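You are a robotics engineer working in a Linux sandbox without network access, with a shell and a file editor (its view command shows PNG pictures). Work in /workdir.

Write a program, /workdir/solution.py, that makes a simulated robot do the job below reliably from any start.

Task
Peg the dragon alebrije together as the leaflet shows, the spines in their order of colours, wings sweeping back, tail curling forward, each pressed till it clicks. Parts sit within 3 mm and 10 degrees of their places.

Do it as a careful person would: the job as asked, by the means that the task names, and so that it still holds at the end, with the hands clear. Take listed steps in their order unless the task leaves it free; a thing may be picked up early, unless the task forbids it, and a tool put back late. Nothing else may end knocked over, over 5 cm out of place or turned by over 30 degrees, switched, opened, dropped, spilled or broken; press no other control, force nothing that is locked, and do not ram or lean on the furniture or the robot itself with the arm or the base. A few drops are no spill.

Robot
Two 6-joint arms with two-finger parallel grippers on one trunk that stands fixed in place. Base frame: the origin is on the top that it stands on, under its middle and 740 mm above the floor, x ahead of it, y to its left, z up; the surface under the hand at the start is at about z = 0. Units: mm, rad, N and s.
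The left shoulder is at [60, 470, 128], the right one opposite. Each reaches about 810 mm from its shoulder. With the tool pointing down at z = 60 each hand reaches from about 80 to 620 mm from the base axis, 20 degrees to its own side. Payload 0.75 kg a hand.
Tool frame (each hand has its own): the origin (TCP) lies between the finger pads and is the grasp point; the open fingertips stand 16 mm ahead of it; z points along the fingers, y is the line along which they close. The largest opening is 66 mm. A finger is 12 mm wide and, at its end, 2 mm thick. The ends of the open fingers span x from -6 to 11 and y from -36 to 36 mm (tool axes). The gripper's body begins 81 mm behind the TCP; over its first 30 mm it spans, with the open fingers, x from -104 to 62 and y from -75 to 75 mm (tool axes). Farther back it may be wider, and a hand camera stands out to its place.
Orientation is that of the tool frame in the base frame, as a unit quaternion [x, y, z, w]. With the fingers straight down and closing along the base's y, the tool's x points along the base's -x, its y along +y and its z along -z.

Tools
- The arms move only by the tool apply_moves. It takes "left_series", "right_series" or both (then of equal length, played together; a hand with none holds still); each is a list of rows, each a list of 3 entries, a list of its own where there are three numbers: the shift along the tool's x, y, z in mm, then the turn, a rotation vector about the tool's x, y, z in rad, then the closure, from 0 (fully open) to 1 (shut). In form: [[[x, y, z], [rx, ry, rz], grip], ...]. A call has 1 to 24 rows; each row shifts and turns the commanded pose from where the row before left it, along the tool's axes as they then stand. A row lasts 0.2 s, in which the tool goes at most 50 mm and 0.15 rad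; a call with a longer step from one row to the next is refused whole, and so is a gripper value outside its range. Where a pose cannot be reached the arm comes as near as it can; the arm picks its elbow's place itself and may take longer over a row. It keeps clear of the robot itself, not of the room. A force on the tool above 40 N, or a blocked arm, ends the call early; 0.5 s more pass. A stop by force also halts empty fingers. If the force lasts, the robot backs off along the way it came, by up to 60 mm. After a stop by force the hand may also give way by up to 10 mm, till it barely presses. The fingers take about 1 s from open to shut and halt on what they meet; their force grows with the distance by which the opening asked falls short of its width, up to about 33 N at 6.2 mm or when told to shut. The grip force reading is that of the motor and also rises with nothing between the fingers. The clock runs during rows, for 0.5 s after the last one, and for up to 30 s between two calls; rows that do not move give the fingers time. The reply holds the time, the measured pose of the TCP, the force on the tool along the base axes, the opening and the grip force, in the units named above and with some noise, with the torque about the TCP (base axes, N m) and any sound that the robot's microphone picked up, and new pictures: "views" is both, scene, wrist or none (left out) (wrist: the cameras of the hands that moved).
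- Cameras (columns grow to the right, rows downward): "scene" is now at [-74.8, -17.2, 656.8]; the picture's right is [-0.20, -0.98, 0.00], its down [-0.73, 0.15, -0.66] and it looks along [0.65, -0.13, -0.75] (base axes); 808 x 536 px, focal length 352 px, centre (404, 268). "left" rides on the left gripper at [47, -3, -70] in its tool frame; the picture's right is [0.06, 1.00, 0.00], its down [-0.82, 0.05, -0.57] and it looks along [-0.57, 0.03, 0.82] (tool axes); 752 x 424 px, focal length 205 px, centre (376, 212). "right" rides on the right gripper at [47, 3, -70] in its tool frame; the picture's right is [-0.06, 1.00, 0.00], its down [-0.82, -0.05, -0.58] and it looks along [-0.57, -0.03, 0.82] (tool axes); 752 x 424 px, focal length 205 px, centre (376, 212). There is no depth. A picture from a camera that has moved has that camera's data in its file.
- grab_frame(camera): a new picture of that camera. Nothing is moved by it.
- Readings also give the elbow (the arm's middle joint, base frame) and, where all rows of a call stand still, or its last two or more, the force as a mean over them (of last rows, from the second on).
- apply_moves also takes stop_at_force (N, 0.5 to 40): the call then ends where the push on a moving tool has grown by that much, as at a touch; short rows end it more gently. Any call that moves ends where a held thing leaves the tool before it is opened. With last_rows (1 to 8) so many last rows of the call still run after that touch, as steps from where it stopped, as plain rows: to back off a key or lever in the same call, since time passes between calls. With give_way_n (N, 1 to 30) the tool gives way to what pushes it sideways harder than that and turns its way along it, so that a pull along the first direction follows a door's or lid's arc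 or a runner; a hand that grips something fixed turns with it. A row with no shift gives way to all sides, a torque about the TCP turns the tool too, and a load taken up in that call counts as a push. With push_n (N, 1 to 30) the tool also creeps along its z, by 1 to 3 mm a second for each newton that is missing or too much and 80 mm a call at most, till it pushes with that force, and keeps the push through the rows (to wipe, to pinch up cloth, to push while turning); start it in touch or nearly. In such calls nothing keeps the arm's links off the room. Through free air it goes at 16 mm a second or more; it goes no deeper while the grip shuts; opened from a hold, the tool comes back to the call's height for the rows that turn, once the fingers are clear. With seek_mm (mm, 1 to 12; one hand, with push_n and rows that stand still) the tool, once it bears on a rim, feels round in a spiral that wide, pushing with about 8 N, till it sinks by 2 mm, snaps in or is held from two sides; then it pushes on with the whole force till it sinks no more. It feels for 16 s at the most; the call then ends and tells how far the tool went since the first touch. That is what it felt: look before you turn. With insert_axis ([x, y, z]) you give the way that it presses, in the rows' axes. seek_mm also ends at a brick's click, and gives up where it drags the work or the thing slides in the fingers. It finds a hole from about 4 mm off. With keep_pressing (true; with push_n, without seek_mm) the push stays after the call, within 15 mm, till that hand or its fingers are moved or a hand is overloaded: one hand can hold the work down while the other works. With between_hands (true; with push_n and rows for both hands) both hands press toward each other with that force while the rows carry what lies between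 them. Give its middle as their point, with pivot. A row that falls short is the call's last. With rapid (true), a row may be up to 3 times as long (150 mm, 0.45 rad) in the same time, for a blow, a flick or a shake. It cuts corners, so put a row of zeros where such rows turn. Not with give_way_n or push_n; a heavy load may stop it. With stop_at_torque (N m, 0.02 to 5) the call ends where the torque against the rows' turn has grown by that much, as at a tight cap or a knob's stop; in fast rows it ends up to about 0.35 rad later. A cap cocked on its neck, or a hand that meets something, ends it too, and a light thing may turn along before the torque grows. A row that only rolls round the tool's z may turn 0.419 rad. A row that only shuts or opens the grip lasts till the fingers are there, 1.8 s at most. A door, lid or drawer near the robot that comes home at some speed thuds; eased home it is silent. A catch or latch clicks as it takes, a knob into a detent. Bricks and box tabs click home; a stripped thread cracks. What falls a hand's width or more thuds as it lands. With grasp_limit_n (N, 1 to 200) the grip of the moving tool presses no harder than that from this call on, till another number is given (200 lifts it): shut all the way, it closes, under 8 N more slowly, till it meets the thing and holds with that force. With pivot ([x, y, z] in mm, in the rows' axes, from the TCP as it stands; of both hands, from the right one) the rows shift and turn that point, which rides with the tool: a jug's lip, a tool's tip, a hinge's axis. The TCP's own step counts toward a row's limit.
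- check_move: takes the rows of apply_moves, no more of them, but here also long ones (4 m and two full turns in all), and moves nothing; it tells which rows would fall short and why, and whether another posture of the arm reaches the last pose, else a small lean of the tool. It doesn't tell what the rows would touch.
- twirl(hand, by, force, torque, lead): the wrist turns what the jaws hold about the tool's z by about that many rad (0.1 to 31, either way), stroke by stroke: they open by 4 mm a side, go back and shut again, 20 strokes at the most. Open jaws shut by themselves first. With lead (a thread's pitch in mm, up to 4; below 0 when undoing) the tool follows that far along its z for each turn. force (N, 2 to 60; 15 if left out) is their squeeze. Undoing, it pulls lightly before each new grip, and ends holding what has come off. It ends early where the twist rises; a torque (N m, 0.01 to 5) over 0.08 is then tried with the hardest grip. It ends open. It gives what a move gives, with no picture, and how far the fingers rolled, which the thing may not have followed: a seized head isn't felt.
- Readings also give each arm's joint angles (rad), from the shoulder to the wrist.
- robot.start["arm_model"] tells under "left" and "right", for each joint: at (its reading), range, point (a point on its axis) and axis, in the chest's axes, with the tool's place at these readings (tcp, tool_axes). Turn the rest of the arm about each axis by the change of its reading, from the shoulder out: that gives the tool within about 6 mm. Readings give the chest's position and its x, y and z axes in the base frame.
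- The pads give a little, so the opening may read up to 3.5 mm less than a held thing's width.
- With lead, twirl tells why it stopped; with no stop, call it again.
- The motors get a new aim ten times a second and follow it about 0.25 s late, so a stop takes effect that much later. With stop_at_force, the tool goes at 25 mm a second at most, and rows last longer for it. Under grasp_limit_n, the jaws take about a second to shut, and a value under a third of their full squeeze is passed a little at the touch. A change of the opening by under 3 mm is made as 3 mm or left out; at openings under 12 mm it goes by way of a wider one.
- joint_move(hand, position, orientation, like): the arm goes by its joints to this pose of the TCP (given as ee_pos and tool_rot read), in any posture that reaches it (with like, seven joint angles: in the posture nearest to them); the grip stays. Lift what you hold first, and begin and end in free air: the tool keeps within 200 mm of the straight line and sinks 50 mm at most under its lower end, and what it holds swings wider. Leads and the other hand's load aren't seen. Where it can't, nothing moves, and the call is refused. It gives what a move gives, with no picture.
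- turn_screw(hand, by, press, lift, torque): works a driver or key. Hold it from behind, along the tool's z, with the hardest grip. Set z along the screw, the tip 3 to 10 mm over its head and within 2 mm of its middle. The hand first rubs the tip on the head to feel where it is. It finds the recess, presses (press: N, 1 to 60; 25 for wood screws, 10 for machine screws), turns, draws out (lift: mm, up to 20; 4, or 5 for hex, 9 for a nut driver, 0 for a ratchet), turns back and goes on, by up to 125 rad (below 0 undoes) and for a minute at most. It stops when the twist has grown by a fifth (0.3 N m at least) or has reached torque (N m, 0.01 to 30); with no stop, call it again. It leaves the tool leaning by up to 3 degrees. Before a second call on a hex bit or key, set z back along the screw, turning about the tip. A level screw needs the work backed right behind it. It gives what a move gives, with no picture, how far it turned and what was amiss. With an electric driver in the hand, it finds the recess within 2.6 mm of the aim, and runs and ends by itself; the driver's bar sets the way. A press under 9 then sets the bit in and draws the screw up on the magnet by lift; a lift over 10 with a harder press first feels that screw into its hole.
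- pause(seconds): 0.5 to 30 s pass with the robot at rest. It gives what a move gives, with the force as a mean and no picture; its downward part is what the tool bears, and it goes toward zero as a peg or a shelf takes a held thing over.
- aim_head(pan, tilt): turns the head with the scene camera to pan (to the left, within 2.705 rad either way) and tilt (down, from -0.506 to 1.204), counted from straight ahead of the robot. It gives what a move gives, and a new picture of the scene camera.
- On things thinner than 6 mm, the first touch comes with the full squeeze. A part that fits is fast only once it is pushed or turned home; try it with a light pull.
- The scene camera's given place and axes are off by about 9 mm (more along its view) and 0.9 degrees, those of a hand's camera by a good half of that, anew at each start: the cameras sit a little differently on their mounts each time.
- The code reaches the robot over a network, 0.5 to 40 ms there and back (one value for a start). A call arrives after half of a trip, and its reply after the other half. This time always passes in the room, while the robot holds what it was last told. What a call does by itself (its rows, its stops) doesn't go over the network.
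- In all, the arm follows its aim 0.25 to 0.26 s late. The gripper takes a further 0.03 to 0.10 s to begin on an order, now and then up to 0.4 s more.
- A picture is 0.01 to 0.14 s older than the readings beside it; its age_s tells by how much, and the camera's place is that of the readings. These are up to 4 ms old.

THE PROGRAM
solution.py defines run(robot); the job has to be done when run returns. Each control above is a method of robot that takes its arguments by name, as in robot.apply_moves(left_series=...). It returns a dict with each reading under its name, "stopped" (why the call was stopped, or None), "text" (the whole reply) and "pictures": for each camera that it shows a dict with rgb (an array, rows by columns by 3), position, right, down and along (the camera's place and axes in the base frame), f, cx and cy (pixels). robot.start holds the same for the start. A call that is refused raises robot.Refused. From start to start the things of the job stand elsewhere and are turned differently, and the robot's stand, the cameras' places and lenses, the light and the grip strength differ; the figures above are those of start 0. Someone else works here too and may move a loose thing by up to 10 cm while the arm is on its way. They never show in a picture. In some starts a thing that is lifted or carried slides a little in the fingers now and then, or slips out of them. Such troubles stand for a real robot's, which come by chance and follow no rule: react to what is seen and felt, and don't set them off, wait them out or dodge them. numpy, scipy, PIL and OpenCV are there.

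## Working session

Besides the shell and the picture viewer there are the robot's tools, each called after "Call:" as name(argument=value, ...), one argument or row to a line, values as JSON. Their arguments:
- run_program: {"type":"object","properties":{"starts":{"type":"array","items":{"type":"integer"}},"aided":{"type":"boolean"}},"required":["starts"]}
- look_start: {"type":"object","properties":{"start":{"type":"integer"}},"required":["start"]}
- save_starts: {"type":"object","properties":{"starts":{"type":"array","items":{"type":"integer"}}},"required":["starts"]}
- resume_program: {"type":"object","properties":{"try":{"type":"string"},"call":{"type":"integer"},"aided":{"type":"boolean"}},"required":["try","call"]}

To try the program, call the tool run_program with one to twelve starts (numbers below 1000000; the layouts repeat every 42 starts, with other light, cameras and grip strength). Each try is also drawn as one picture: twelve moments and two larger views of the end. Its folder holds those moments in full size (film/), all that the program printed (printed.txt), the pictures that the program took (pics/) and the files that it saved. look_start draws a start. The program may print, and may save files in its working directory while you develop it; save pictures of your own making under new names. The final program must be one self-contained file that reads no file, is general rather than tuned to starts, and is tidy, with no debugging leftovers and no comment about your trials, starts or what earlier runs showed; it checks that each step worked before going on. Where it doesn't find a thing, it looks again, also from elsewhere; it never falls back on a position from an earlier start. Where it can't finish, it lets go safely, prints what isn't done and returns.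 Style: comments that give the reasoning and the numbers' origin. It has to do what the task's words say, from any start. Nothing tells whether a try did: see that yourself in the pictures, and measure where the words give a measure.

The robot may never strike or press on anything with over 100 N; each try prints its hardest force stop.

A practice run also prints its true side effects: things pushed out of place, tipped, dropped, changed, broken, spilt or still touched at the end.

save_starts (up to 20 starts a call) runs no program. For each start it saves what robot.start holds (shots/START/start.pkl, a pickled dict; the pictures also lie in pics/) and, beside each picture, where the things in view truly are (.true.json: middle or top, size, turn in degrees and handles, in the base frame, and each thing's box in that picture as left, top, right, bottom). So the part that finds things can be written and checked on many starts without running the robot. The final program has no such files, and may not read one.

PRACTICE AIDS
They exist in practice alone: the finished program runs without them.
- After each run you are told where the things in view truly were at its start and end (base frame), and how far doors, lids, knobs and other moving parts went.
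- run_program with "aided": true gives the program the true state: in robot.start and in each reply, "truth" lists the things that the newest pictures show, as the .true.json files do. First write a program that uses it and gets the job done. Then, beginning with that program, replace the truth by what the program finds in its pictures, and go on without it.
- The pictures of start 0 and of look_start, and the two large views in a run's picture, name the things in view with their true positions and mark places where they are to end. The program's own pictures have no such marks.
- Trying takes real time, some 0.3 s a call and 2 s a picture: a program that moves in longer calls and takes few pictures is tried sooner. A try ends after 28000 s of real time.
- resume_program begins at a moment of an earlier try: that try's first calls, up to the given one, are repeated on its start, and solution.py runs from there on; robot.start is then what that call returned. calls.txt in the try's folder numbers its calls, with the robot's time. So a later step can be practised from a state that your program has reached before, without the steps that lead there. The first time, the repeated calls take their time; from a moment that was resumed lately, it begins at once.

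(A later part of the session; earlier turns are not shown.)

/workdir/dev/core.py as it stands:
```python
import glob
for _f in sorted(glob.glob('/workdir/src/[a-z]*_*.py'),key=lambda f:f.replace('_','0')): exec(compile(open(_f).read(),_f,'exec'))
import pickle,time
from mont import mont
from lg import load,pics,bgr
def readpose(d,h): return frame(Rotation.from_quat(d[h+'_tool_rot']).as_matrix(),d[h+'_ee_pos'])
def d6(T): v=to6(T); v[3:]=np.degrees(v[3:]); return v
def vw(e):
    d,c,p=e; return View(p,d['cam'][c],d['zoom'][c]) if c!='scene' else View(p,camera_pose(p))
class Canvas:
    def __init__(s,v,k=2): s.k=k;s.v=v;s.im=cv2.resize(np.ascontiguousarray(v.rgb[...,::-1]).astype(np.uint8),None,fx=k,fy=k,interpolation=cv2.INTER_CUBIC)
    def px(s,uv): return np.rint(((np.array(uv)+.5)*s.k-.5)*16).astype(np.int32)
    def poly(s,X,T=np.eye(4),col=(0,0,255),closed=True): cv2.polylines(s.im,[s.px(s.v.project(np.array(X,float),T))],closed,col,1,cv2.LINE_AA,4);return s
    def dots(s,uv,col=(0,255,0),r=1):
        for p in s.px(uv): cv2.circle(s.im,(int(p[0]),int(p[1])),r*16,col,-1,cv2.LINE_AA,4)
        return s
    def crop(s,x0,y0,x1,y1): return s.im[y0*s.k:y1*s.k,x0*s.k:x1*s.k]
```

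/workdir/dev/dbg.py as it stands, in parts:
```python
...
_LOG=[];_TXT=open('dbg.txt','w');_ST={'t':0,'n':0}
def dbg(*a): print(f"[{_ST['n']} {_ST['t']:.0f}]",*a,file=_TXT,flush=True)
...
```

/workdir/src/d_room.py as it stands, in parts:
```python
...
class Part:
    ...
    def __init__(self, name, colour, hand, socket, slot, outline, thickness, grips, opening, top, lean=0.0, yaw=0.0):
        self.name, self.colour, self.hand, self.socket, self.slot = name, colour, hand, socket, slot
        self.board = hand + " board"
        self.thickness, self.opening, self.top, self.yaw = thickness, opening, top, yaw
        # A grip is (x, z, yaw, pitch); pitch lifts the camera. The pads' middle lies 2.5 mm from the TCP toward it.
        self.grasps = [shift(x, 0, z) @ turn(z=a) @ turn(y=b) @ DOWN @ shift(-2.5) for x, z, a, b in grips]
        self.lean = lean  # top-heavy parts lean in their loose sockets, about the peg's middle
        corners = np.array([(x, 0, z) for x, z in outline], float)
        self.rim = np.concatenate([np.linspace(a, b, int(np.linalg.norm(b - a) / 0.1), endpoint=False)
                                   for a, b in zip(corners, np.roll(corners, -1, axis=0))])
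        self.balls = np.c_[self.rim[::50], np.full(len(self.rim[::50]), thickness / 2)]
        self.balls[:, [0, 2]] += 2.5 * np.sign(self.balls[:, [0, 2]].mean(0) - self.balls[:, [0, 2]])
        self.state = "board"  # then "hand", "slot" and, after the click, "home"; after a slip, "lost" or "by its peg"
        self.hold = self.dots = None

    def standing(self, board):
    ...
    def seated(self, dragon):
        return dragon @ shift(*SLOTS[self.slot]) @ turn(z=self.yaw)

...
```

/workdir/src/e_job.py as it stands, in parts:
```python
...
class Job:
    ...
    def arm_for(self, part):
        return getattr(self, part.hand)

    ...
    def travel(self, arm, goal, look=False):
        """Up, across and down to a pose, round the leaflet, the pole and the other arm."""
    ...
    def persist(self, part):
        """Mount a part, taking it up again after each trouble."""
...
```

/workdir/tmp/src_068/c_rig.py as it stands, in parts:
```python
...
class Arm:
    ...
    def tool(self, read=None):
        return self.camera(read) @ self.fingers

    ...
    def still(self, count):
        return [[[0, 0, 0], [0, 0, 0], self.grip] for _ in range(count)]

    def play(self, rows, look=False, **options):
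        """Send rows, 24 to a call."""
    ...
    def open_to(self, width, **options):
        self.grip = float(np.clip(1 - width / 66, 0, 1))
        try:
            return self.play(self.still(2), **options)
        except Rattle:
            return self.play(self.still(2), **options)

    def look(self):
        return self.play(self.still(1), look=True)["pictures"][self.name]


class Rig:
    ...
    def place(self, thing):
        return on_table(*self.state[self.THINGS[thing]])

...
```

```bash
cd /workdir; cat src/c_rig.py src/a_geom.py
```

```text
# ---------------------------------------------------------------------------
# The arms, and what is learnt about their errors
# ---------------------------------------------------------------------------


class Trouble(Exception):
    """A step did not go as planned; the job looks round and takes it up again."""


class Refusal(Trouble):
    """The robot has refused a call; nothing has moved."""


class Rattle(Trouble):
    """A call has ended because something came loose from the fingers."""


class Arm:
    """One arm. Its "read" poses are those of the motors; "true" ones are corrected by the cameras."""

    def __init__(self, rig, name, first):
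        start = rig.robot.start
        model = start["arm_model"][name]
        points = np.array(model["point"], float)
        self.rig, self.name = rig, name
        self.side = 1 if name == "left" else -1
        self.errors = slice(first, first + 15)  # in the filter: 6 joint offsets, the foot's tilt, the camera's mount and lens
        self.shoulder = points[1] + start["chest position"]
        self.upper, self.fore = np.linalg.norm(points[3] - points[1]), np.linalg.norm(points[5] - points[3])
        self.hand = np.linalg.norm(model["tcp"] - points[5])
        upper = points[3] - points[1]
        self.crank = np.arctan2(upper @ np.cross(model["axis"][1], [0, 0, 1]), upper[2]) - model["at"][1]
        self.take(start)
        self.command, self.grip, self.lags = self.read, 0.0, []
        self.mount = inv(self.read) @ camera_pose(start["pictures"][name])
        self.fingers = inv(self.mount)  # in the camera's frame

    def take(self, reply):
        axes = Rotation.from_quat(reply[self.name + "_tool_rot"]).as_matrix()
        self.read = frame(axes, reply[self.name + "_ee_pos"])
        self.opening, self.angles = reply[self.name + "_grip_width"], list(reply[self.name + "_joint angles"])
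        self.force = np.array(reply.get(self.name + "_mean force", reply[self.name + "_force"]), float)

    def forward(self, q):
        T = shift(*self.shoulder) @ turn(z=q[0]) @ turn(y=q[1] + self.crank) @ shift(z=self.upper)
        T = T @ turn(y=q[2] - self.crank) @ shift(z=self.fore)
        return T @ turn(z=q[3]) @ turn(y=q[4]) @ turn(z=q[5]) @ shift(z=self.hand)

    def joints(self, T):
        """Elbow-up joint angles for a pose or a stack of them; beyond reach, those of the stretched arm."""
        x, y, z = np.moveaxis(T[..., :3, 3] - self.hand * T[..., :3, 2] - self.shoulder, -1, 0)
        bend = (x * x + y * y + z * z - self.upper ** 2 - self.fore ** 2) / (2 * self.upper * self.fore)
        azimuth, bend = np.arctan2(y, x), np.arccos(np.clip(bend, -1, 1))
        lean = np.arctan2(np.hypot(x, y), z) - np.arctan2(self.fore * np.sin(bend), self.upper + self.fore * np.cos(bend))
        # The rows of the tool's axes, turned back through the waist and then through the forearm's slope.
        u, v, w = np.moveaxis(T[..., :3, :3], (-2, -1), (0, 1))
        u, v = np.cos(azimuth) * u + np.sin(azimuth) * v, np.cos(azimuth) * v - np.sin(azimuth) * u
        u, w = np.cos(lean + bend) * u - np.sin(lean + bend) * w, np.cos(lean + bend) * w + np.sin(lean + bend) * u
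        return np.array([azimuth, lean - self.crank, bend + self.crank, np.arctan2(v[2], u[2]),
                         np.arccos(np.clip(w[2], -1, 1)), np.arctan2(w[1], -w[0])])

    def slack(self, T):
        """Least room (rad) to a joint's limit, the stretched elbow or the straight wrist."""
        q = (self.joints(T).T - self.rig.state[self.errors][:6]).T
        return np.min([q[1] + 1.8, 1.22 - q[1], q[2] - 0.4, 3.1 - q[2], 2.0 - abs(q[3]),
                       q[4] - 0.15, 2.199 - q[4], 3.05 - abs(q[5])], axis=0)

    def camera(self, read=None, state=None):
        read = self.read if read is None else read
        error = (self.rig.state if state is None else state)[self.errors]
        q, foot = self.joints(read), shift(*self.shoulder) @ turn(*error[6:8]) @ shift(*-self.shoulder)
        return foot @ self.forward(q + error[:6]) @ inv(self.forward(q)) @ read @ self.mount @ from6(error[8:14])

    def tool(self, read=None):
        return self.camera(read) @ self.fingers

    def reading_for(self, target):
        read = target
        for _ in range(3):
            read = read @ inv(self.tool(read)) @ target
        return read

    def view(self, picture):
        return View(picture, self.camera(), self.zoom)

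    def own_view(self, picture):
        """The picture as a view in the tool frame."""
        return View(picture, inv(self.fingers), self.zoom)

    @property
    def zoom(self):
        return 1 + self.rig.state[self.errors][-1]

    def links(self, T):
        """Shoulder, elbow and wrist."""
        azimuth, lean = self.joints(T)[:2] + [0, self.crank]
        up = np.array([np.cos(azimuth) * np.sin(lean), np.sin(azimuth) * np.sin(lean), np.cos(lean)])
        return np.array([self.shoulder, self.shoulder + self.upper * up, carry(T, [0, 0, -self.hand])])

    def path(self, start, goals, stride=30.0, swing=0.13):
        """Poses along straight lines through the goals; the wrist turns the way that its joints allow."""
        poses = []
        for goal in goals:
            q0, q1, way = self.joints(start), self.joints(goal), goal[:3, 3] - start[:3, 3]
            direct = to6(inv(start) @ goal)
            by_joints = max(np.linalg.norm(direct[3:]), abs(q1[5] - q0[5])) > 0.6

            def between(share):
                turned = self.forward(q0 + share * (q1 - q0)) if by_joints and share < 1 else start @ from6(share * direct)
                return frame(turned[:3, :3], start[:3, 3] + share * way)

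            probe = [between(s) for s in np.linspace(0, 1, 7)]
            turning = 6 * max(np.linalg.norm(to6(inv(a) @ b)[3:]) for a, b in zip(probe, probe[1:]))
            count = int(np.ceil(max(np.linalg.norm(way) / stride, turning / swing) - 0.01))
            poses += [between(k / count) for k in range(1, count + 1)]
            start = goal
        return poses

    def rows(self, goals, stride=30.0, swing=0.13):
        rows, here = [], self.command
        for pose in self.path(here, goals, stride, swing):
            wrist = carry(pose, [0, 0, -self.hand]) - self.shoulder
            beyond = max(1 - (self.upper + self.fore - 4) / np.linalg.norm(wrist), 0)  # the elbow stays a little bent
            step = to6(inv(here) @ shift(*-beyond * wrist) @ pose)
            step[:3] = step[:3].round(1)  # as the robot rounds them
            rows.append([step[:3].tolist(), step[3:].tolist(), self.grip])
            here = here @ from6(step)
        return rows

    def still(self, count):
        return [[[0, 0, 0], [0, 0, 0], self.grip] for _ in range(count)]

    def play(self, rows, look=False, **options):
        """Send rows, 24 to a call."""
        for k in range(0, len(rows), 24):
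            views = "wrist" if look and k + 24 >= len(rows) else "none"
            reply = self.rig.call("apply_moves", views=views, **{self.name + "_series": rows[k:k + 24]}, **options)
            for row in rows[k:k + 24]:
                self.command = self.command @ from6(row[0] + row[1])
            self.heed(reply)
            if "out of reach" in reply["text"]:
                self.by_joints(self.read)  # rows count from the command, which is no longer known
                raise Trouble(f"the {self.name} arm fell short")
        return reply

    def heed(self, reply):
        """After a stop, the robot's command is where the tool is."""
        if reply["stopped"]:
            self.command = self.read
            kind = Rattle if "left the tool" in reply["stopped"] else Trouble
            raise kind(f"the {self.name} arm was stopped ({reply['stopped']})")

    def move(self, *targets, stride=30.0, rest=1, **options):
        return self.play(self.rows([self.reading_for(t) for t in targets], stride) + self.still(rest), **options)

    def shove(self, commands):
        """Go slowly through poses. A thing that rattles in the half-open fingers ends a call; then go on from there."""
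        poses = self.path(self.command, commands, 8, 0.05)
        while poses:
            try:
                return self.play(self.rows(poses, 12, 0.1) + self.still(1))
            except Rattle:
                poses = poses[np.argmin([np.linalg.norm((T - self.read)[:2, 3]) for T in poses]) + 1:]

    def jump(self, command):
        """A short move, by the joints: that repeats to 0.2 mm, while rows scatter by a millimetre."""
        try:
            self.by_joints(command)
        except Refusal:  # close to the arm's own foot, only rows are taken
            dbg('REFUSED', command[:3, 3])
            self.play(self.rows([command]) + self.still(1))

    def by_joints(self, command):
        command = frame(command[:3, :3], command[:3, 3].round())  # the robot takes whole millimetres
        reply = self.rig.call("joint_move", hand=self.name, position=command[:3, 3].tolist(), like=self.angles,
                              orientation=Rotation.from_matrix(command[:3, :3]).as_quat().round(4).tolist())
        self.command = command
        self.heed(reply)

    def lag(self):
        return wrap(self.joints(self.command) - self.joints(self.read))

    def lower(self, command):
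        """Come down on a pose from above and from one side, so that friction leaves the same lag each time."""
        out = command[:2, 3] - self.shoulder[:2]
        self.jump(shift(*3 * np.array([out[1], -out[0]]) / np.linalg.norm(out), 16) @ command)
        self.jump(command)

    def hover(self, target, point, within):
        """Bring the tool to a true pose, with its given point (tool frame) less than so many mm off sideways."""
        # Friction leaves the tool up to a centimetre high or low, much as it did at the last hover near here.
        read, goal = self.reading_for(target), carry(target, point)
        log = []  # dbg(
        q = self.joints(read)
        lag = next((lag for place, lag in self.lags[::-1] if np.linalg.norm(place - goal) < 60), self.lag())
        command, touches = self.forward(q + lag) @ inv(self.forward(q)) @ read, 0
        for attempt in range(7):
            self.lower(command)
            error, tilt = goal - carry(self.tool(), point), to6(target @ inv(self.tool()))[3:]
            log.append(error.round(1).tolist())  # dbg(
            touches += self.force[2] > 13  # friction alone reads about 5 N
            if np.linalg.norm(error) > 14 or np.linalg.norm(tilt) > 0.09 or touches > 2:
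                raise Trouble(f"something is in the {self.name} hand's way")
            if attempt < 2 and np.linalg.norm(tilt) > 0.012:
                command = frame(turn(*tilt)[:3, :3] @ command[:3, :3],
                                self.command[:3, 3] + target[:3, 3] - self.tool()[:3, 3])
            elif np.linalg.norm(error[:2]) < within + 0.05 * attempt and -2.2 < error[2] < 1.5:
                break
            else:
                command = shift(*error) @ (self.command if attempt < 3 else command)
        self.lags.append((goal, self.lag()))
        dbg('  hover', log, np.degrees(tilt))

    def rise(self, height, **options):
        """Straight up after a descent: shoulder, elbow and wrist first turn back through their friction."""
        q = self.joints(self.command)
        self.jump(shift(z=4) @ self.forward(q + [0, -0.015, -0.018, 0, 0.008, 0]) @ inv(self.forward(q)) @ self.command)
        self.jump(shift(z=14) @ self.command)
        return self.play(self.rows([self.towards(self.command, height - 18)], 20) + self.still(1), **options)

    def towards(self, T, height):
        """The pose so much higher, or as high as the arm reaches straight above it."""
        return next((shift(z=z) @ T for z in np.arange(height, 0, -5) if self.slack(shift(z=z) @ T) > 0), T)

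    def open_to(self, width, **options):
        self.grip = float(np.clip(1 - width / 66, 0, 1))
        try:
            return self.play(self.still(2), **options)
        except Rattle:
            return self.play(self.still(2), **options)

    def look(self):
        return self.play(self.still(1), look=True)["pictures"][self.name]


class Rig:
    """The robot, with a Kalman filter over its errors and the places of the things on the table."""
    THINGS = {"dragon": slice(30, 33), "left board": slice(33, 36), "right board": slice(36, 39)}

    def __init__(self, robot):
        self.robot, self.clicked = robot, False
        self.left, self.right = self.arms = Arm(self, "left", 0), Arm(self, "right", 15)
        self.reset()

    def reset(self):
        self.state = np.zeros(39)
        # The stated errors: a few degrees over the joints, half a degree and some mm in a camera's mount.
        arm = [0.015, 0.015, 0.015, 0.03, 0.03, 0.04] + [0.007] * 2 + [7] * 3 + [0.006] * 3 + [0.008]
        self.covariance = np.diag(np.array(arm * 2 + [30, 30, 0.2] * 3, float) ** 2)

    def call(self, name, **arguments):
        try:
            reply = getattr(self.robot, name)(**arguments)
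        except self.robot.Refused as refusal:
            raise Refusal(f"the robot refused a move ({refusal})") from None
        self.clicked |= "snap" in reply["text"]
        for arm in self.arms:
            if arm.name + "_ee_pos" in reply:
                arm.take(reply)
        return reply

    def place(self, thing):
        return on_table(*self.state[self.THINGS[thing]])

    def forget(self, thing, T=None):
        """Treat a thing as moved, to T if that is given."""
        part = self.THINGS[thing]
        if T is not None:
            self.state[part] = T[0, 3], T[1, 3], yaw_of(T)
        self.covariance[part, :] = self.covariance[:, part] = 0
        self.covariance[part, part] = np.diag([30.0, 30.0, 0.2]) ** 2

    def touch(self, thing):
        """A thing that was touched may have slid by a few millimetres."""
        part = self.THINGS[thing]
        self.covariance[part, part] += np.diag([2.0, 2.0, 0.015]) ** 2

    def update(self, eye, thing, seen, evidence):
        """Take in a thing's pose as seen in the frame of a camera.

        Returns False where it fits no flat place on the table, as when the thing is tilted.
        """
        part, zoom, size = self.THINGS[thing], eye.zoom, len(self.state)

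        def misfit(x):
            change = to6(inv(eye.camera(state=x) @ from6(x[size:]) @ seen) @ on_table(*x[part]))
            return evidence @ np.r_[change, (1 + x[eye.errors][-1]) / zoom - 1, 1]

        # A single camera pose scatters by about 0.3 mm and 0.1 degrees round the model.
        scatter = np.diag([0.35] * 3 + [0.002] * 3) ** 2
        for moved in (False, True):
            if moved:
                self.forget(thing, eye.camera() @ seen)
            x = self.state
            for _ in range(2):
                r, J = jacobian(misfit, np.r_[x, np.zeros(6)])
                H = J[:, :size]
                r = r + H @ (self.state - x)
                S = H @ self.covariance @ H.T + J[:, size:] @ scatter @ J[:, size:].T + np.eye(7)
                gain = self.covariance @ H.T @ np.linalg.inv(S)
                x = self.state - gain @ r
            if r @ np.linalg.solve(S, r) < 27:  # chi-square of 7 values, passed once in 3000
                self.state, self.covariance = x, self.covariance - gain @ S @ gain.T
                return True
        return False

    def spread(self, eye, thing):
        """Standard deviations of a thing's expected pose before a camera, allowing for a small push."""
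        part, T = self.THINGS[thing], inv(eye.camera()) @ self.place(thing)
        _, J = jacobian(lambda x: to6(inv(eye.camera(state=x) @ T) @ on_table(*x[part])), self.state)
        return np.sqrt(np.diag(J @ self.covariance @ J.T) + np.array([8, 8, 0.7, 0.004, 0.004, 0.05]) ** 2)


"""Pegs the dragon alebrije together in the leaflet's order: seven spines, horns, ears, tail, wings.

The head camera finds the dragon, the two drying boards and the leaflet. The arms' readings are
millimetres and degrees off, so every hand picture also feeds a filter that learns these errors.
Each part is drawn from its board, set into its slot by sight and feel, and pressed until the
microphone hears its click. Where a slot is out of reach, the dragon is first slid nearer.
"""
import cv2
import numpy as np
from scipy import ndimage
from scipy.optimize import linear_sum_assignment, minimize
from scipy.spatial.transform import Rotation

# ---------------------------------------------------------------------------
# Frames: 4 x 4 matrices, in mm and rad.
# ---------------------------------------------------------------------------


def frame(axes=np.eye(3), origin=(0, 0, 0)):
    T = np.eye(4)
    T[:3, :3], T[:3, 3] = axes, origin
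    return T


def shift(x=0.0, y=0.0, z=0.0):
    return frame(origin=(x, y, z))


def turn(x=0.0, y=0.0, z=0.0):
    return frame(Rotation.from_rotvec([x, y, z]).as_matrix())


def from6(v):
    return shift(*v[:3]) @ turn(*v[3:6])


def to6(T):
    return np.r_[T[:3, 3], Rotation.from_matrix(T[:3, :3]).as_rotvec()]


def inv(T):
    return frame(T[:3, :3].T, -T[:3, :3].T @ T[:3, 3])


def carry(T, points):
    return np.asarray(points, float) @ T[:3, :3].T + T[:3, 3]


def on_table(x, y, yaw):
    """Pose of a thing that stands on the table; for arrays, a stack of poses."""
    T = np.tile(np.eye(4), np.shape(yaw) + (1, 1))
    T[..., 0, 0] = T[..., 1, 1] = np.cos(yaw)
    T[..., 1, 0], T[..., 0, 1], T[..., 0, 3], T[..., 1, 3] = np.sin(yaw), -np.sin(yaw), x, y
    return T


def yaw_of(T):
    return np.arctan2(T[1, 0], T[0, 0])


def wrap(angle):
    return (angle + np.pi) % (2 * np.pi) - np.pi


def jacobian(function, x, step=1e-4):
    base = function(x)
    return base, np.array([function(x + step * e) - base for e in np.eye(len(x))]).T / step


DOWN = frame(np.diag([-1.0, 1.0, -1.0]))  # fingers down, hand camera on the -x side
```

```bash
cd /workdir; cat dev/r7.py; echo ------; cat dev/x1.py; echo ------; cat dev/dbg.py; echo -----; cat dev/mk.sh dev/final.sh; echo ----; head -c 3000 runs/071_start1048/dbg.txt
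```

```text
def run(robot):
    # resume in the middle of a part: the snapshot at the part's start, and the log's state at this call
    import glob,re
    for f in sorted(glob.glob('/workdir/runs/*/log.pkl'),key=lambda f:f.split('/')[-2][:3] not in RUNS):
        if f.split('/')[-2][:3] not in RUNS: print('no match');return
        L=[d for d in _pk.load(open(f,'rb')) if 'left_ee_pos' in d]
        m=[d for d in L if abs(d['time']-robot.start['time'])<1.0 and all(np.abs(np.subtract(d[h+'_ee_pos'],robot.start[h+'_ee_pos'])).max()<3 for h in('left','right'))]
        if m: break
    folder=f.split('/')[-2];d=m[0]
    n=max(k for k in(int(g.split('_')[-1][:-4]) for g in glob.glob(f'/workdir/runs/{folder}/snap_*.pkl')) if k<=d['n'])
    job=restore(robot,folder+'/',n);_ST['n']=d['n']
    if n!=d['n']:
        job.rig.state=d['state']
        for a in job.rig.arms: a.command=[e for e in L if e['n']>d['n']][0]['cmd0'][a.name]
    for a in job.rig.arms: a.take(robot.start)
    part=[p for p in job.parts if p.state!='home'][0]
    experiment(job,part,L,d)
    job.let_go();job.get_clear()
    print(folder,d['n'],part.name,part.state,part.hand)
------
RUNS=('067','069','070')
def experiment(job,part,L,d):
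    arm=job.arm_for(part);arm.grip=1.0
    e=[e for e in L if e['n']<d['n'] and e['pictures']][-1];p=e['pictures'][arm.name]
    g=min(part.grasps,key=lambda g:abs(wrap(yaw_of(part.standing(job.rig.place(part.board))@g)-yaw_of(arm.tool()))))
    part.state='hand';part.hold=Hold(part,inv(g),arm.own_view({**p,'rgb':cv2.imdecode(p['rgb'],1)}))
    job.persist(part)
------

# ---- development aids (not in the final file) ----
import pickle as _pk, traceback as _tb
np.set_printoptions(precision=2,suppress=True,linewidth=220)
_LOG=[];_TXT=open('dbg.txt','w');_ST={'t':0,'n':0}
def dbg(*a): print(f"[{_ST['n']} {_ST['t']:.0f}]",*a,file=_TXT,flush=True)
def d6(T): v=to6(T); v[3:]=np.degrees(v[3:]); return v
_call=Rig.call
def _logged(self,name,**kw):
    rep=_call(self,name,**kw);_ST['t']=rep.get('time',_ST['t']);_ST['n']+=name not in('grab_frame','check_move')
    d={k:v for k,v in rep.items() if k!='pictures'};d.update(call=name,n=_ST['n'],kw={k:v for k,v in kw.items() if 'series' not in k})
    d['pictures']={c:{**p,'rgb':cv2.imencode('.png',np.asarray(p['rgb']))[1]} for c,p in rep.get('pictures',{}).items()}
    d['cam']={a.name:a.camera() for a in self.arms};d['tool']={a.name:a.tool() for a in self.arms};d['zoom']={a.name:a.zoom for a in self.arms};d['state']=self.state.copy();d['cmd0']={a.name:a.command.copy() for a in self.arms};d['rows']={k:v for k,v in kw.items() if 'series' in k}
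    _LOG.append(d)
    extra=[l for l in rep['text'].split('\n') if not l.startswith(('time','left_','right_','left j','right j','chest','head','taken','stops so far','hardest','left joints','right joints'))]
    if extra or rep.get('stopped'): dbg('REPLY',rep.get('stopped'),extra)
    if d['pictures']: dbg('PIC',sum(len(e['pictures']) for e in _LOG)-1,*d['pictures'])
    _ST['rig']=self
    return rep
Rig.call=_logged
_run=run
def run(robot):
    try: _run(robot)
    except Exception: dbg(_tb.format_exc()); print(_tb.format_exc()[-600:])
    finally: _pk.dump(_LOG,open('log.pkl','wb'))
def snapshot(job,tag):
    r=job.rig.robot;job.rig.robot=None
    d={'job':{k:v for k,v in job.__dict__.items() if k not in('rig','left','right','parts','paint','overview','prepare','holder')}|{'holding':job.holder is not None},'rig':{k:v for k,v in job.rig.__dict__.items() if k not in('left','right','arms','robot')},
       'arms':[{k:v for k,v in a.__dict__.items() if k!='rig'} for a in job.rig.arms],'parts':[{k:v for k,v in p.__dict__.items() if k in('state','socket','arm')}|{'hold':p.hold and p.hold.__dict__} for p in job.parts]}
    job.rig.robot=r;_pk.dump(d,open(f'snap_{tag}.pkl','wb'))
    if job.paint is not None and not _ST.get('paint'): _pk.dump(job.paint.__dict__,open('paint.pkl','wb'));_ST['paint']=1
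def restore(robot,folder,n):
    import glob;folder=(glob.glob(f'/workdir/runs/{folder}') or glob.glob(f'/workdir/runs/{folder}*'))[0]
    d=_pk.load(open(f'{folder}/snap_{n}.pkl','rb'));st=robot.start
    class R0: start={**st,'pictures':_pk.load(open('/workdir/shots/0/start.pkl','rb'))['pictures']}
    job=Job(R0);job.rig.robot=robot;job.__dict__.update(d['job']);job.rig.__dict__.update(d['rig'])
    for a,x in zip(job.rig.arms,d['arms']): a.__dict__.update(x)
    for a,x in zip(job.parts,d['parts']):
        a.__dict__.update(x)
        if a.hold: h=Hold.__new__(Hold);h.__dict__.update(a.hold);a.hold=h
    job.holder=job.__dict__.get("holder") or (job.left if job.__dict__.get("holding") else None)
    job.paint=Paint();job.paint.__dict__.update(_pk.load(open(f'{folder}/paint.pkl','rb')));_ST['n']=n
    return job
_mount=Job.mount
def _m(self,part):
    snapshot(self,_ST['n']);return _mount(self,part)
Job.mount=_m

def truth_off(part,T):
    """error of the estimated box centre in the part's axes (est - true), and tilts"""
    r=np.r_[part.rim,[[0,0,-PEG]]];c=carry(T,(r.min(0)+r.max(0))/2)
    for d in _LOG[::-1][:8]:
        ts=[t for t in d.get('truth') or [] if part.name in t['name'] and 'board' not in t['name'] and np.linalg.norm(t['centre']-c)<60]
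        if ts:
            t=min(ts,key=lambda t:np.linalg.norm(t['centre']-c))
            return f"c{c.round()} off{((c-t['centre'])@T[:3,:3]).round(1)} tilt {np.degrees(np.arccos(T[2,2])):.0f}/{t['tilt']} yaw {np.degrees(yaw_of(T)):.0f}/{t['yaw']}"
    return f'c{c.round()} no truth'
-----
#!/bin/bash
# mk.sh [exp.py] : debug build
cd /workdir; cat src/a_geom.py src/b_vision.py src/b2_survey.py src/c_rig.py src/d_room.py src/e_job.py "$@" dev/dbg.py > solution.py; python3 -m py_compile solution.py
#!/bin/bash
# final build: sources without the debug lines -> $1 (default solution.py)
cd /workdir; python3 - "${1:-solution.py}" <<'P'
import sys
parts=[open('src/'+f+'.py').read() for f in('a_geom','b_vision','b2_survey','c_rig','d_room','e_job')]
s='\n\n\n'.join(''.join(l for l in p.splitlines(True) if 'dbg(' not in l).strip('\n') for p in parts)+'\n'
open(sys.argv[1],'w').write(s);compile(s,'x','exec');print(len(s.splitlines()),'lines, longest',max(map(len,s.splitlines())))
P
----
[567 0] ===== wing hand
[567 0] room wing 60
[567 0]   travel right [266.76   2.11 198.29] room 43 0
[568 846] PIC 0 right
[568 846]   held 0.7 [6.5 0. ] [ 0.  -6.5  0. ] 5.9
[568 846] right dragon innov [ 0.59 -1.1  -0.23 -0.09  0.08 -0.27] True -> [237.15 -14.06 157.6 ]
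[570 849] PIC 1 right
[570 849]   held 0.63 [6.5 0. ] [ 0.  -6.5  0. ] 5.9
[570 849] right dragon innov [-0.04 -0.69 -0.23  0.    0.21  0.57] True -> [237.13 -13.67 157.82]
[576 855]   hover [[-0.4, 1.8, 11.3], [0.7, -0.9, 3.3], [-0.3, -0.6, -0.2]] [ 0.24 -0.09 -0.14]
[579 857] PECK wing (0, 0) 4 [-4.16  3.23  3.1   4.73  3.2   6.93  2.7 ]
[581 859] REPLY None ['heard: thud']
[584 862]   travel right [ 289.82 -467.7   298.43] room 70 0
```

```bash
cd /workdir; head -c 2500 runs/071_start1048/calls.txt | tail -c 600; echo; tail -n 25 runs/071_start1048/calls.txt | cut -c1-160; echo; cat runs/071_start1048/printed.txt | head -c 600; cat dev/r6.py; cat dev/t1.py; cat dev/rg.sh
```

```text
ves
87 183.1 s apply_moves
88 183.8 s apply_moves
89 185.7 s apply_moves
90 186.5 s apply_moves
91 187.8 s joint_move
92 188.6 s joint_move
93 189.3 s joint_move
94 190.1 s joint_move
95 190.8 s joint_move
96 191.5 s joint_move
97 192.3 s joint_move
98 193.0 s joint_move
99 194.7 s apply_moves
100 195.5 s joint_move
101 196.6 s apply_moves
102 197.3 s joint_move
103 198.1 s joint_move
104 199.4 s apply_moves
105 200.6 s apply_moves
106 205.9 s apply_moves
107 207.4 s apply_moves
108 208.1 s apply_moves
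109 209.1 s joint_move
110 209.8 s joint_move
111 211.2 s apply_moves
112 212.0 s joint_move
561 835.6 s joint_move
562 836.4 s joint_move
563 837.5 s apply_moves
564 838.3 s joint_move
565 839.1 s joint_move
566 839.9 s joint_move
567 841.4 s apply_moves
568 846.2 s apply_moves
569 848.4 s apply_moves
570 849.1 s apply_moves
571 850.7 s joint_move
572 851.5 s joint_move
573 852.3 s joint_move
574 853.1 s joint_move
575 853.9 s joint_move
576 854.6 s joint_move
577 855.4 s joint_move
578 856.1 s joint_move
579 856.9 s joint_move
580 857.6 s joint_move
581 858.9 s apply_moves
582 859.7 s joint_move
583 860.5 s joint_move
584 862.0 s apply_moves
585 866.1 s apply_moves

067_start1048 567 wing home right
def run(robot):
    import glob,re
    for f in glob.glob('/workdir/runs/067_*/dbg.txt'):
        folder=f.split('/')[-2]
        for n,t in re.findall(r'\[(\d+) (\d+)\] =====',open(f).read()):
            n,t=int(n),int(t)
            if abs(t-robot.start['time'])>3: continue
            try: d=_pk.load(open(f'/workdir/runs/{folder}/snap_{n}.pkl','rb'))
            except FileNotFoundError: continue
            if all(np.abs(d['arms'][i]['read'][:3,3]-robot.start[h+'_ee_pos']).max()<6 for i,h in enumerate(('left','right'))): break
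        else: continue
        break
    else: print('no match');return
    job=restore(robot,folder+'/',n)
    for a in job.rig.arms: a.take(robot.start)
    todo=[p for p in job.parts if p.state!='home'][:2]
    for p in todo: job.persist(p)
    job.get_clear()
    print(folder,[(p.name,p.state) for p in todo])
from core import *
import sys
L=pickle.load(open(f'/workdir/runs/{sys.argv[1]}/log.pkl','rb'));a,b=int(sys.argv[2]),int(sys.argv[3]);arm=sys.argv[4];pat=sys.argv[5].split(',')
for d in L:
    if a<=d['n']<=b:
        T=d['tool'][arm];print(d['n'],d['call'][:5],T[:3,3].round(1),round(np.degrees(yaw_of(T))),np.round(d[arm+'_force'],0),d[arm+'_grip_width'],d['kw'].get('push_n',''),'|',[(t['name'][:9],np.round(t['centre'],1).tolist(),t['yaw'],t['tilt']) for t in d.get('truth') or [] if any(p in t['name'] for p in pat)])
#!/bin/bash
# rg.sh RUN n0 n1 [pattern] [chars] [width]
awk -F'[][ ]' -v a=$2 -v b=$3 '$2>=a && $2<=b' /workdir/runs/$1/dbg.txt | grep -E "${4:-.}" | sed 's/  */ /g;s/\[ /[/g;s/ \]/]/g' | cut -c1-${6:-170} | head -c ${5:-4000}
```

```bash
cd /workdir/dev; python3 t1.py 071_start1048 568 585 right wing | cut -c1-230 | head -c 3500; cd ..; echo; dev/rg.sh 069_start1048 550 600 . 2500; echo ----; dev/rg.sh 067_start1048 555 600 . 2500
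```

```text
568 apply [263.8   6.8 179.5] 158 [10. 21.  6.] 5.9  | [('orange wi', [235.0, 18.0, 180.0], 158.0, 5), ('orange wi', [213.0, -36.0, 125.0], 158.0, 0), ('wing dryi', [219.0, -261.0, 9.0], -126.0, 0)]
569 apply [263.3   6.8 146.7] 157 [10. 20.  3.] 5.9  | [('orange wi', [235.0, 18.0, 148.0], 158.0, 5), ('orange wi', [213.0, -36.0, 125.0], 158.0, 0), ('wing dryi', [219.0, -261.0, 9.0], -126.0, 0)]
570 apply [263.2   6.7 146.8] 157 [ 8. 19.  3.] 5.9  | [('orange wi', [235.0, 18.0, 148.0], 158.0, 5), ('orange wi', [213.0, -36.0, 125.0], 158.0, 0), ('wing dryi', [219.0, -261.0, 9.0], -126.0, 0)]
571 joint [264.2   7.2 146.8] 158 [10. 19.  3.] 5.9  | [('orange wi', [236.0, 18.0, 147.0], 158.0, 5), ('orange wi', [213.0, -36.0, 125.0], 158.0, 0), ('wing dryi', [219.0, -261.0, 9.0], -126.0, 0)]
572 joint [263.8   6.6 134.8] 158 [ 9. 17.  5.] 5.9  | [('orange wi', [235.0, 18.0, 135.0], 158.0, 5), ('orange wi', [213.0, -36.0, 125.0], 158.0, 0), ('wing dryi', [219.0, -261.0, 9.0], -126.0, 0)]
573 joint [263.5   6.2 153.6] 158 [ 0.  0. -6.] 5.9  | [('orange wi', [235.0, 17.0, 154.0], 158.0, 4), ('orange wi', [213.0, -36.0, 125.0], 158.0, 0), ('wing dryi', [219.0, -261.0, 9.0], -126.0, 0)]
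574 joint [262.3   8.3 142.7] 158 [ 8. 18.  3.] 5.9  | [('orange wi', [234.0, 19.0, 143.0], 158.0, 4), ('orange wi', [213.0, -36.0, 125.0], 158.0, 0), ('wing dryi', [219.0, -261.0, 9.0], -126.0, 0)]
575 joint [262.5   6.5 157.1] 158 [-0.  0. -5.] 5.9  | [('orange wi', [234.0, 17.0, 158.0], 158.0, 4), ('orange wi', [213.0, -36.0, 125.0], 158.0, 0), ('wing dryi', [219.0, -261.0, 9.0], -126.0, 0)]
576 joint [263.3   7.9 146.2] 158 [ 9. 19.  4.] 5.9  | [('orange wi', [235.0, 19.0, 147.0], 158.0, 4), ('orange wi', [213.0, -36.0, 125.0], 158.0, 0), ('wing dryi', [219.0, -261.0, 9.0], -126.0, 0)]
577 joint [263.1   7.4 138.8] 158 [ 8. 17.  3.] 5.9  | [('orange wi', [235.0, 18.0, 139.0], 158.0, 4), ('orange wi', [213.0, -36.0, 125.0], 158.0, 0), ('wing dryi', [219.0, -261.0, 9.0], -126.0, 0)]
578 joint [263.1   7.6 137.4] 158 [ 7. 17.  3.] 5.9  | [('orange wi', [235.0, 19.0, 138.0], 158.0, 4), ('orange wi', [213.0, -36.0, 125.0], 158.0, 0), ('wing dryi', [219.0, -261.0, 9.0], -126.0, 0)]
579 joint [263.1   7.6 135.2] 158 [ 8. 17.  3.] 5.9  | [('orange wi', [235.0, 19.0, 136.0], 158.0, 4), ('orange wi', [213.0, -36.0, 125.0], 158.0, 0), ('wing dryi', [219.0, -261.0, 9.0], -126.0, 0)]
580 joint [263.3   7.3 133.8] 158 [ 8. 17.  4.] 5.9  | [('orange wi', [235.0, 19.0, 134.0], 158.0, 4), ('orange wi', [213.0, -36.0, 125.0], 158.0, 0), ('wing dryi', [219.0, -261.0, 9.0], -126.0, 0)]
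581 apply [262.7   6.6 131.9] 158 [ 6. 13.  1.] 28.9  | [('orange wi', [283.0, 88.0, 4.0], -154.0, 90), ('orange wi', [213.0, -36.0, 125.0], 158.0, 0), ('wing dryi', [219.0, -261.0, 9.0], -126.0, 0)]
582 joint [262.6   6.7 143.4] 158 [ 0.  1. -7.] 28.9  | [('orange wi', [283.0, 88.0, 4.0], -154.0, 90), ('orange wi', [213.0, -36.0, 125.0], 158.0, 0), ('wing dryi', [219.0, -261.0, 9.0], -126.0, 0)]
583 joint [263.3   7.7 160.2] 158 [-1. -3. -6.] 28.9  | [('orange wi', [283.0, 88.0, 4.0], -154.0, 90), ('orange wi', [213.0, -36.0, 125.0], 158.0, 0), ('wing dryi', [219.0, -261.0, 9.0], -126.0, 0)]
584 apply [263.    7.5 247.4] 158 [ -9. -17.  -9.] 28.9  | [('orange wi', [283.0, 88.0, 4.0], -154.0, 90), ('orange wi', [213.0, -36.0, 125.0], 158.0, 0), ('wing dryi', [219.0, -261.0, 9.0], -126.0, 0)]
585 apply [ 290.3 -467.9  292.7] 180 [ 0.  1. -4.] 28.9  | [('orange wi', [283.0, 88.0, 4.0], -154.0, 90), ('o
[556 0] ===== wing board
[556 0] room wing 17
[557 828] travel right [267.55 -201.88 143.3] room 70 0
[558 832] PIC 0 right
[558 832] right right board innov [0.17 0.72 -0.29 0.01 -0.04 0.12] True -> [219.42 -259.16 -126.53]
[560 835] PIC 1 right
[560 835] right right board innov [0.21 -0.16 -0.44 -0.02 0.06 -0.06] True -> [219.27 -259.24 -126.56]
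[562 836] hover [[0.2, 0.1, 0.6]] [0.08 -0.04 0.09]
[563 838] PIC 2 right
[563 838] closed 5.9 [-0.27 -0.58 3.36] [0.39 -0.01 1.93 0.07 0.25 0.08]
[567 841] PIC 3 right
[567 841] held -0.08 [0. 0.] [-0. -0. 0.] 5.9
[567 841] board 41 1
[567 841] right right board innov [0.4 0.45 -0.18 0. 0.01 -0.04] True -> [219.36 -259.8 -126.6]
[567 841] travel right [266.29 2.3 196.4] room 43 0
[568 846] PIC 4 right
[568 846] held -0.07 [0. 0.] [-0. -0. 0.] 5.9
[568 846] right dragon innov [0.76 -1.41 -0.12 -0.07 0.1 -0.22] True -> [237.09 -13.69 157.64]
[570 849] PIC 5 right
[570 849] held 0.26 [0. 0.] [-0. -0. 0.] 5.9
[570 849] NOT SEEN dragon
[576 854] hover [[0.1, -1.1, 2.2], [0.5, 0.4, 2.0], [-0.2, 0.3, -0.6]] [0.28 -0.19 0.09]
[577 855] PECK wing (0, 0) 3 [-4.6 -1.72 12.6]
[581 858] PIC 6 right
[581 858] held 0.12 [0. 0.] [-0. -0. 0.] 5.9
[581 858] right dragon innov [-0.49 1.16 -0.1 0. 0.15 0.08] True -> [236.8 -14.78 157.7]
[591 867] hover [[-0.0, -0.2, 1.7], [0.1, 0.8, 1.2], [-0.5, -1.0, -3.2], [1.2, 0.1, 2.5], [-0.5, 0.4, -0.3]] [0.21 0.05 0.03]
[592 868] PECK wing (0, 0) 3 [-4.34 -1.96 12.2]
[596 871] PIC 7 right
[596 871] held 0.12 [0. 0.] [-0. -0. 0.] 5.9
[596 871] right dragon innov [-0.26 1.1 0.07 -0.02 0.18 -0.26] True -> [236.28 -15.74 157.43]
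----
[556 827] ===== wing board
[556 827] room wing 17
[557 828] travel right [267.55 -201.88 143.3] room 70 0
[558 832] PIC 107 right
[558 832] right right board innov [0.05 0.69 -0.35 -0. -0.05 0.11] True -> [219.44 -259.1 -126.54]
[560 834] PIC 108 right
[560 834] right right board innov [0.31 -0.17 -0.33 -0. 0.05 0.05] True -> [219.27 -259.19 -126.53]
[562 836] hover [[0.4, -0.2, 0.6]] [0.39 -0.14 0.28]
[563 837] PIC 109 right
[563 837] closed 5.9 [2.47 2.37 5.28] [0.3 0.62 1.62 0.17 0.29 0.38]
[567 841] PIC 110 right
[567 841] held 0.75 [5.5 18.34] [-11.4 -3.29 18.33] 5.9
[567 841] board 43 1
[567 841] right right board innov [-0.25 -0.2 -0.26 0.02 -0.05 -0.07] True -> [219.25 -258.84 -126.6]
[567 841] travel right [271.51 0.49 201.27] room 65 0
[568 846] PIC 111 right
[568 846] held 0.53 [5.5 18.34] [-11.4 -3.29 18.33] 5.9
[568 846] right dragon innov [0.9 -0.86 -0.38 -0.07 0.01 -0.24] True -> [236.81 -14.16 157.64]
[570 849] PIC 112 right
[570 849] held 0.52 [5.5 18.34] [-11.4 -3.29 18.33] 5.9
[570 849] right dragon innov [-0.16 -0.59 -0.13 -0.03 0.02 0.38] True -> [236.96 -13.98 157.76]
[576 855] hover [[-0.8, 0.7, 0.9], [1.0, -1.0, 0.3], [-0.4, 0.1, 1.0]] [0.43 -0.04 0.47]
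[577 856] PECK wing (0, 0) 3 [-3.01 -2.83 14.5]
[581 859] PIC 113 right
[581 859] held 0.48 [5.5 18.34] [-11.4 -3.29 18.33] 5.9
[581 859] right dragon innov [0.01 -0.13 -0.39 -0.08 -0.04 -0.13] True -> [236.89 -14.02 157.64]
[583 861] hover [[0.1, -0.5, -1.2]] [-0.2 0.1 -0.13]
[584 862] PECK wing (0, 0) 4 [-5.17 -2.9 14.8]
[588 865] PIC 114 right
[588 865] held 0.41 [5.5 18.34] [-11.4 -3.29 18.33] 5.9
[588 865] right dragon innov [0.02 -0.3 -0.37 -0.07 0.04 0.14] True -> [236.72 -13.85 157.76]
[600 876] hover [[0.6, -0.4, -1.9], [-0.8, -0.6, -1.1], [0.0, 0.7, 0.6], [0.8, -0.6, 0.5], [-0.8, 1.0, 0.9], [0.3, -0.5, -0.3]] [-0.05 -0.05 -0.26]
```

```bash
cd /workdir; cat > dev/x2.py <<'E'
RUNS=('071',)
def experiment(job,part,L,d):
    job.rig.clicked=False
    part.state,part.hold='lost',None
    job.arm_for(part).grip=1-29/66
    job.persist(part)
E
python3 - <<'E'
import re
s=open('/workdir/src/d_room.py').read()
s=s.replace("self.hold = self.dots = None\n","self.hold = self.dots = self.peg = None\n")
open('/workdir/src/d_room.py','w').write(s)
E
bash dev/mk.sh dev/r7.py dev/x2.py
```

```text
(no output)
```

Call:
resume_program(
  try="071_start1048",
  call=585,
  aided=true,
)

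```text
start 1048: the program ran to its end; ended at 866 s after 0 calls; force stops 0; side effects: none; picture: runs/072_start1048/film.png
truly, at the start (base frame, mm): dragon body middle [232.0, 41.0, 62.0], turned 147.0 degrees; red spine middle [263.0, 423.0, 28.0], turned -100.0 degrees; orange spine middle [199.0, 408.0, 31.0], turned -100.0 degrees; yellow spine middle [246.0, 324.0, 34.0], turned -100.0 degrees; green spine middle [182.0, 310.0, 35.0], turned -100.0 degrees; blue spine middle [208.0, 458.0, 34.0], turned -100.0 degrees; purple spine middle [254.0, 373.0, 31.0], turned -100.0 degrees; pink spine middle [191.0, 359.0, 28.0], turned -100.0 degrees; white horn middle [177.0, -262.0, 34.0], turned -126.0 degrees; yellow ear middle [235.0, -180.0, 39.0], turned -126.0 degrees; orange wing middle [249.0, -230.0, 56.0], turned -126.0 degrees; white horn middle [148.0, -302.0, 34.0], turned -126.0 degrees; yellow ear middle [206.0, -221.0, 39.0], turned -126.0 degrees; orange wing middle [281.0, -253.0, 56.0], turned -126.0 degrees; green tail middle [205.0, -334.0, 63.0], turned -126.0 degrees; spine drying board middle [225.0, 379.0, 9.0], turned -100.0 degrees
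truly, at the end (base frame, mm): dragon body middle [239.0, -15.0, 62.0], turned 158.0 degrees; red spine middle [274.0, -29.0, 96.0], turned 158.0 degrees; orange spine middle [251.0, -20.0, 101.0], turned 158.0 degrees; yellow spine middle [229.0, -11.0, 104.0], turned 157.0 degrees; green spine middle [206.0, -1.0, 105.0], turned 158.0 degrees; blue spine middle [183.0, 8.0, 103.0], turned 158.0 degrees; purple spine middle [160.0, 17.0, 99.0], turned 158.0 degrees; pink spine middle [138.0, 26.0, 94.0], turned 158.0 degrees; white horn middle [347.0, -73.0, 137.0], turned 160.0 degrees; yellow ear middle [311.0, -66.0, 145.0], turned 158.0 degrees; orange wing middle [235.0, 18.0, 126.0], turned 158.0 degrees; white horn middle [357.0, -48.0, 137.0], turned 160.0 degrees; yellow ear middle [326.0, -28.0, 145.0], turned 158.0 degrees; orange wing middle [213.0, -36.0, 125.0], turned 158.0 degrees; green tail middle [96.0, 43.0, 124.0], turned 159.0 degrees; spine drying board middle [242.0, 378.0, 9.0], turned -100.0 degrees
Traceback (most recent call last):
  File "solution.py", line 2170, in run
    try: _run(robot)
         ~~~~^^^^^^^
  File "solution.py", line 2136, in run
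    for a in job.rig.arms: a.command=[e for e in L if e['n']>d['n']][0]['cmd0'][a.name]
                                     ~~~~~~~~~~~~~~~~~~~~~~~~~~~~~~~^^^
IndexError: list index out of range
```

```bash
cd /workdir; bash dev/mk.sh dev/r6.py; grep "=====" runs/067_start1042/dbg.txt | head -20; grep "=====" runs/067_start1048/dbg.txt | head -15
```

```text
[37 124] ===== red spine board
[105 242] ===== orange spine board
[138 289] ===== yellow spine board
[171 336] ===== green spine board
[209 385] ===== blue spine board
[249 436] ===== purple spine board
[275 475] ===== pink spine board
[303 518] ===== horn board
[389 661] ===== horn board
[436 721] ===== ear board
[463 755] ===== ear board
[488 790] ===== tail board
[529 849] ===== wing board
[557 888] ===== wing board
[569 905] ===== wing hand
[574 920] ===== wing lost
[28 95] ===== red spine board
[76 163] ===== orange spine board
[104 199] ===== yellow spine board
[138 241] ===== green spine board
[173 286] ===== blue spine board
[207 330] ===== purple spine board
[238 371] ===== pink spine board
[268 411] ===== horn board
[342 522] ===== horn board
[385 582] ===== ear board
[419 626] ===== ear board
[448 666] ===== tail board
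[525 787] ===== wing board
[556 827] ===== wing board
[729 987] ===== wing hand
```

Call:
resume_program(
  try="067_start1048",
  call=556,
  aided=true,
)

```text
start 1048: the program ran to its end; ended at 878 s after 39 calls; force stops 0; side effects: none; picture: runs/073_start1048/film.png
truly, at the start (base frame, mm): dragon body middle [232.0, 41.0, 62.0], turned 147.0 degrees; red spine middle [263.0, 423.0, 28.0], turned -100.0 degrees; orange spine middle [199.0, 408.0, 31.0], turned -100.0 degrees; yellow spine middle [246.0, 324.0, 34.0], turned -100.0 degrees; green spine middle [182.0, 310.0, 35.0], turned -100.0 degrees; blue spine middle [208.0, 458.0, 34.0], turned -100.0 degrees; purple spine middle [254.0, 373.0, 31.0], turned -100.0 degrees; pink spine middle [191.0, 359.0, 28.0], turned -100.0 degrees; white horn middle [177.0, -262.0, 34.0], turned -126.0 degrees; yellow ear middle [235.0, -180.0, 39.0], turned -126.0 degrees; orange wing middle [249.0, -230.0, 56.0], turned -126.0 degrees; white horn middle [148.0, -302.0, 34.0], turned -126.0 degrees; yellow ear middle [206.0, -221.0, 39.0], turned -126.0 degrees; orange wing middle [281.0, -253.0, 56.0], turned -126.0 degrees; green tail middle [205.0, -334.0, 63.0], turned -126.0 degrees; spine drying board middle [225.0, 379.0, 9.0], turned -100.0 degrees
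truly, at the end (base frame, mm): dragon body middle [237.0, -17.0, 62.0], turned 158.0 degrees; red spine middle [272.0, -32.0, 96.0], turned 157.0 degrees; orange spine middle [249.0, -22.0, 101.0], turned 158.0 degrees; yellow spine middle [226.0, -13.0, 104.0], turned 157.0 degrees; green spine middle [204.0, -4.0, 105.0], turned 158.0 degrees; blue spine middle [181.0, 6.0, 103.0], turned 158.0 degrees; purple spine middle [158.0, 15.0, 99.0], turned 158.0 degrees; pink spine middle [136.0, 24.0, 94.0], turned 158.0 degrees; white horn middle [344.0, -76.0, 137.0], turned 159.0 degrees; yellow ear middle [309.0, -68.0, 145.0], turned 158.0 degrees; orange wing middle [233.0, 16.0, 125.0], turned 158.0 degrees; white horn middle [355.0, -51.0, 137.0], turned 160.0 degrees; yellow ear middle [324.0, -31.0, 145.0], turned 158.0 degrees; orange wing middle [211.0, -38.0, 125.0], turned 158.0 degrees; green tail middle [94.0, 41.0, 124.0], turned 158.0 degrees; spine drying board middle [242.0, 378.0, 9.0], turned -100.0 degrees
067_start1048 [('wing', 'home')]
```

```bash
cd /workdir; dev/rg.sh 073_start1048 550 700 . 3000
```

```text
[556 0] ===== wing board
[556 0] room wing 17
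[557 828] travel right [267.55 -201.88 143.3] room 70 0
[558 832] PIC 0 right
[558 832] right right board innov [0.17 0.71 -0.29 0.01 -0.04 0.12] True -> [219.42 -259.16 -126.53]
[560 835] PIC 1 right
[560 835] right right board innov [0.13 -0.09 -0.46 0.01 0.04 -0.07] True -> [219.31 -259.21 -126.56]
[562 836] hover [[0.2, 0.6, 0.6]] [0.03 0.06 0.08]
[563 837] PIC 2 right
[563 837] closed 5.9 [-0.57 -0.89 2.81] [0.74 -0.1 1.32 0.01 0.09 0.08]
[567 841] PIC 3 right
[567 841] held 0.97 [0. 0.] [0. -0. 0.] 5.9
[567 841] board 39 1
[567 841] right right board innov [0.35 0.16 -0.05 0.03 0.01 -0.09] True -> [219.19 -259.56 -126.64]
[567 841] travel right [266.01 2.41 197.01] room 43 0
[568 846] PIC 4 right
[568 846] held 0.81 [1.5 2.29] [-1.47 -1.41 2.29] 5.9
[568 846] right dragon innov [0.85 -1.09 -0.43 -0.08 0.05 -0.15] True -> [236.99 -13.99 157.71]
[570 849] PIC 5 right
[570 849] held 0.78 [1.5 2.29] [-1.47 -1.41 2.29] 5.9
[570 849] right dragon innov [-0.87 -0.99 1.03 -0.05 0.4 0.2] True -> [237.39 -13.43 157.82]
[582 860] hover [[0.2, 0.7, 13.7], [-0.7, 0.1, -0.3], [1.4, 0.8, 0.8], [0.3, -0.8, -4.8], [-0.8, 0.2, 0.5], [-0.3, 0.3, 1.3]] [-0.21 -0.1 0.05]
[585 862] PECK wing (0, 0) 3 [-2.73 3.67 2.8 5.47 3.5 6.57 3.6]
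[586 863] press 8 6.7 [6.4 11.55 6.96] 5.9
[587 865] press 13 6.8 [4.42 6.18 14.22] 5.9
[588 867] press 18 7.0 [2.37 0.67 19.71] 6.0
[589 869] REPLY None ['heard: snap']
[589 869] press 24 8.4 [1.73 -1.7 25.73] 6.2
[594 874] travel right [289.49 -467.6 298.49] room 71 0
```

```bash
cd /workdir; cat > dev/inj.py <<'E'

# fault injection: FAULTS = {part index: (kind, share of the way to the dragon)}
_insert=Job.insert;_DONE=set()
def _ins(self,part):
    k=self.parts.index(part)
    if k in FAULTS and k not in _DONE:
        _DONE.add(k);arm=self.arm_for(part);kind,share=FAULTS[k]
        if share:
            T=arm.tool();G=part.seated(self.rig.place('dragon'))
            P=T.copy();P[:2,3]+=share*(G-T)[:2,3];P[2,3]=200
            self.travel(arm,P)
        dbg('INJECT',kind,share)
        def soft(f):
            try: f()
            except Trouble as t: dbg('  (',t,')')
        if kind=='drop':
            arm.open_to(25);arm.open_to(0)
        else:
            soft(lambda:arm.play(arm.still(3),grasp_limit_n=1))
            z=kind
            soft(lambda:arm.play([[[0,0,z],[0,0,0],1.0],[[0,0,0],[0,0,0],1.0],[[0,0,-z],[0,0,0],1.0]]+arm.still(2),rapid=True))
            soft(lambda:arm.play(arm.still(3),grasp_limit_n=200))
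        arm.look()
        dbg('  after',arm.opening,[(t['name'],t['centre'],t['yaw'],t['tilt']) for t in _LOG[-1].get('truth',[]) if part.name in t['name'] and 'board' not in t['name']])
    return _insert(self,part)
Job.insert=_ins
E
cat > dev/x3.py <<'E'
FAULTS={13:('drop',0.45)}
E
bash dev/mk.sh dev/r6.py dev/x3.py dev/inj.py
```

```text
(no output)
```

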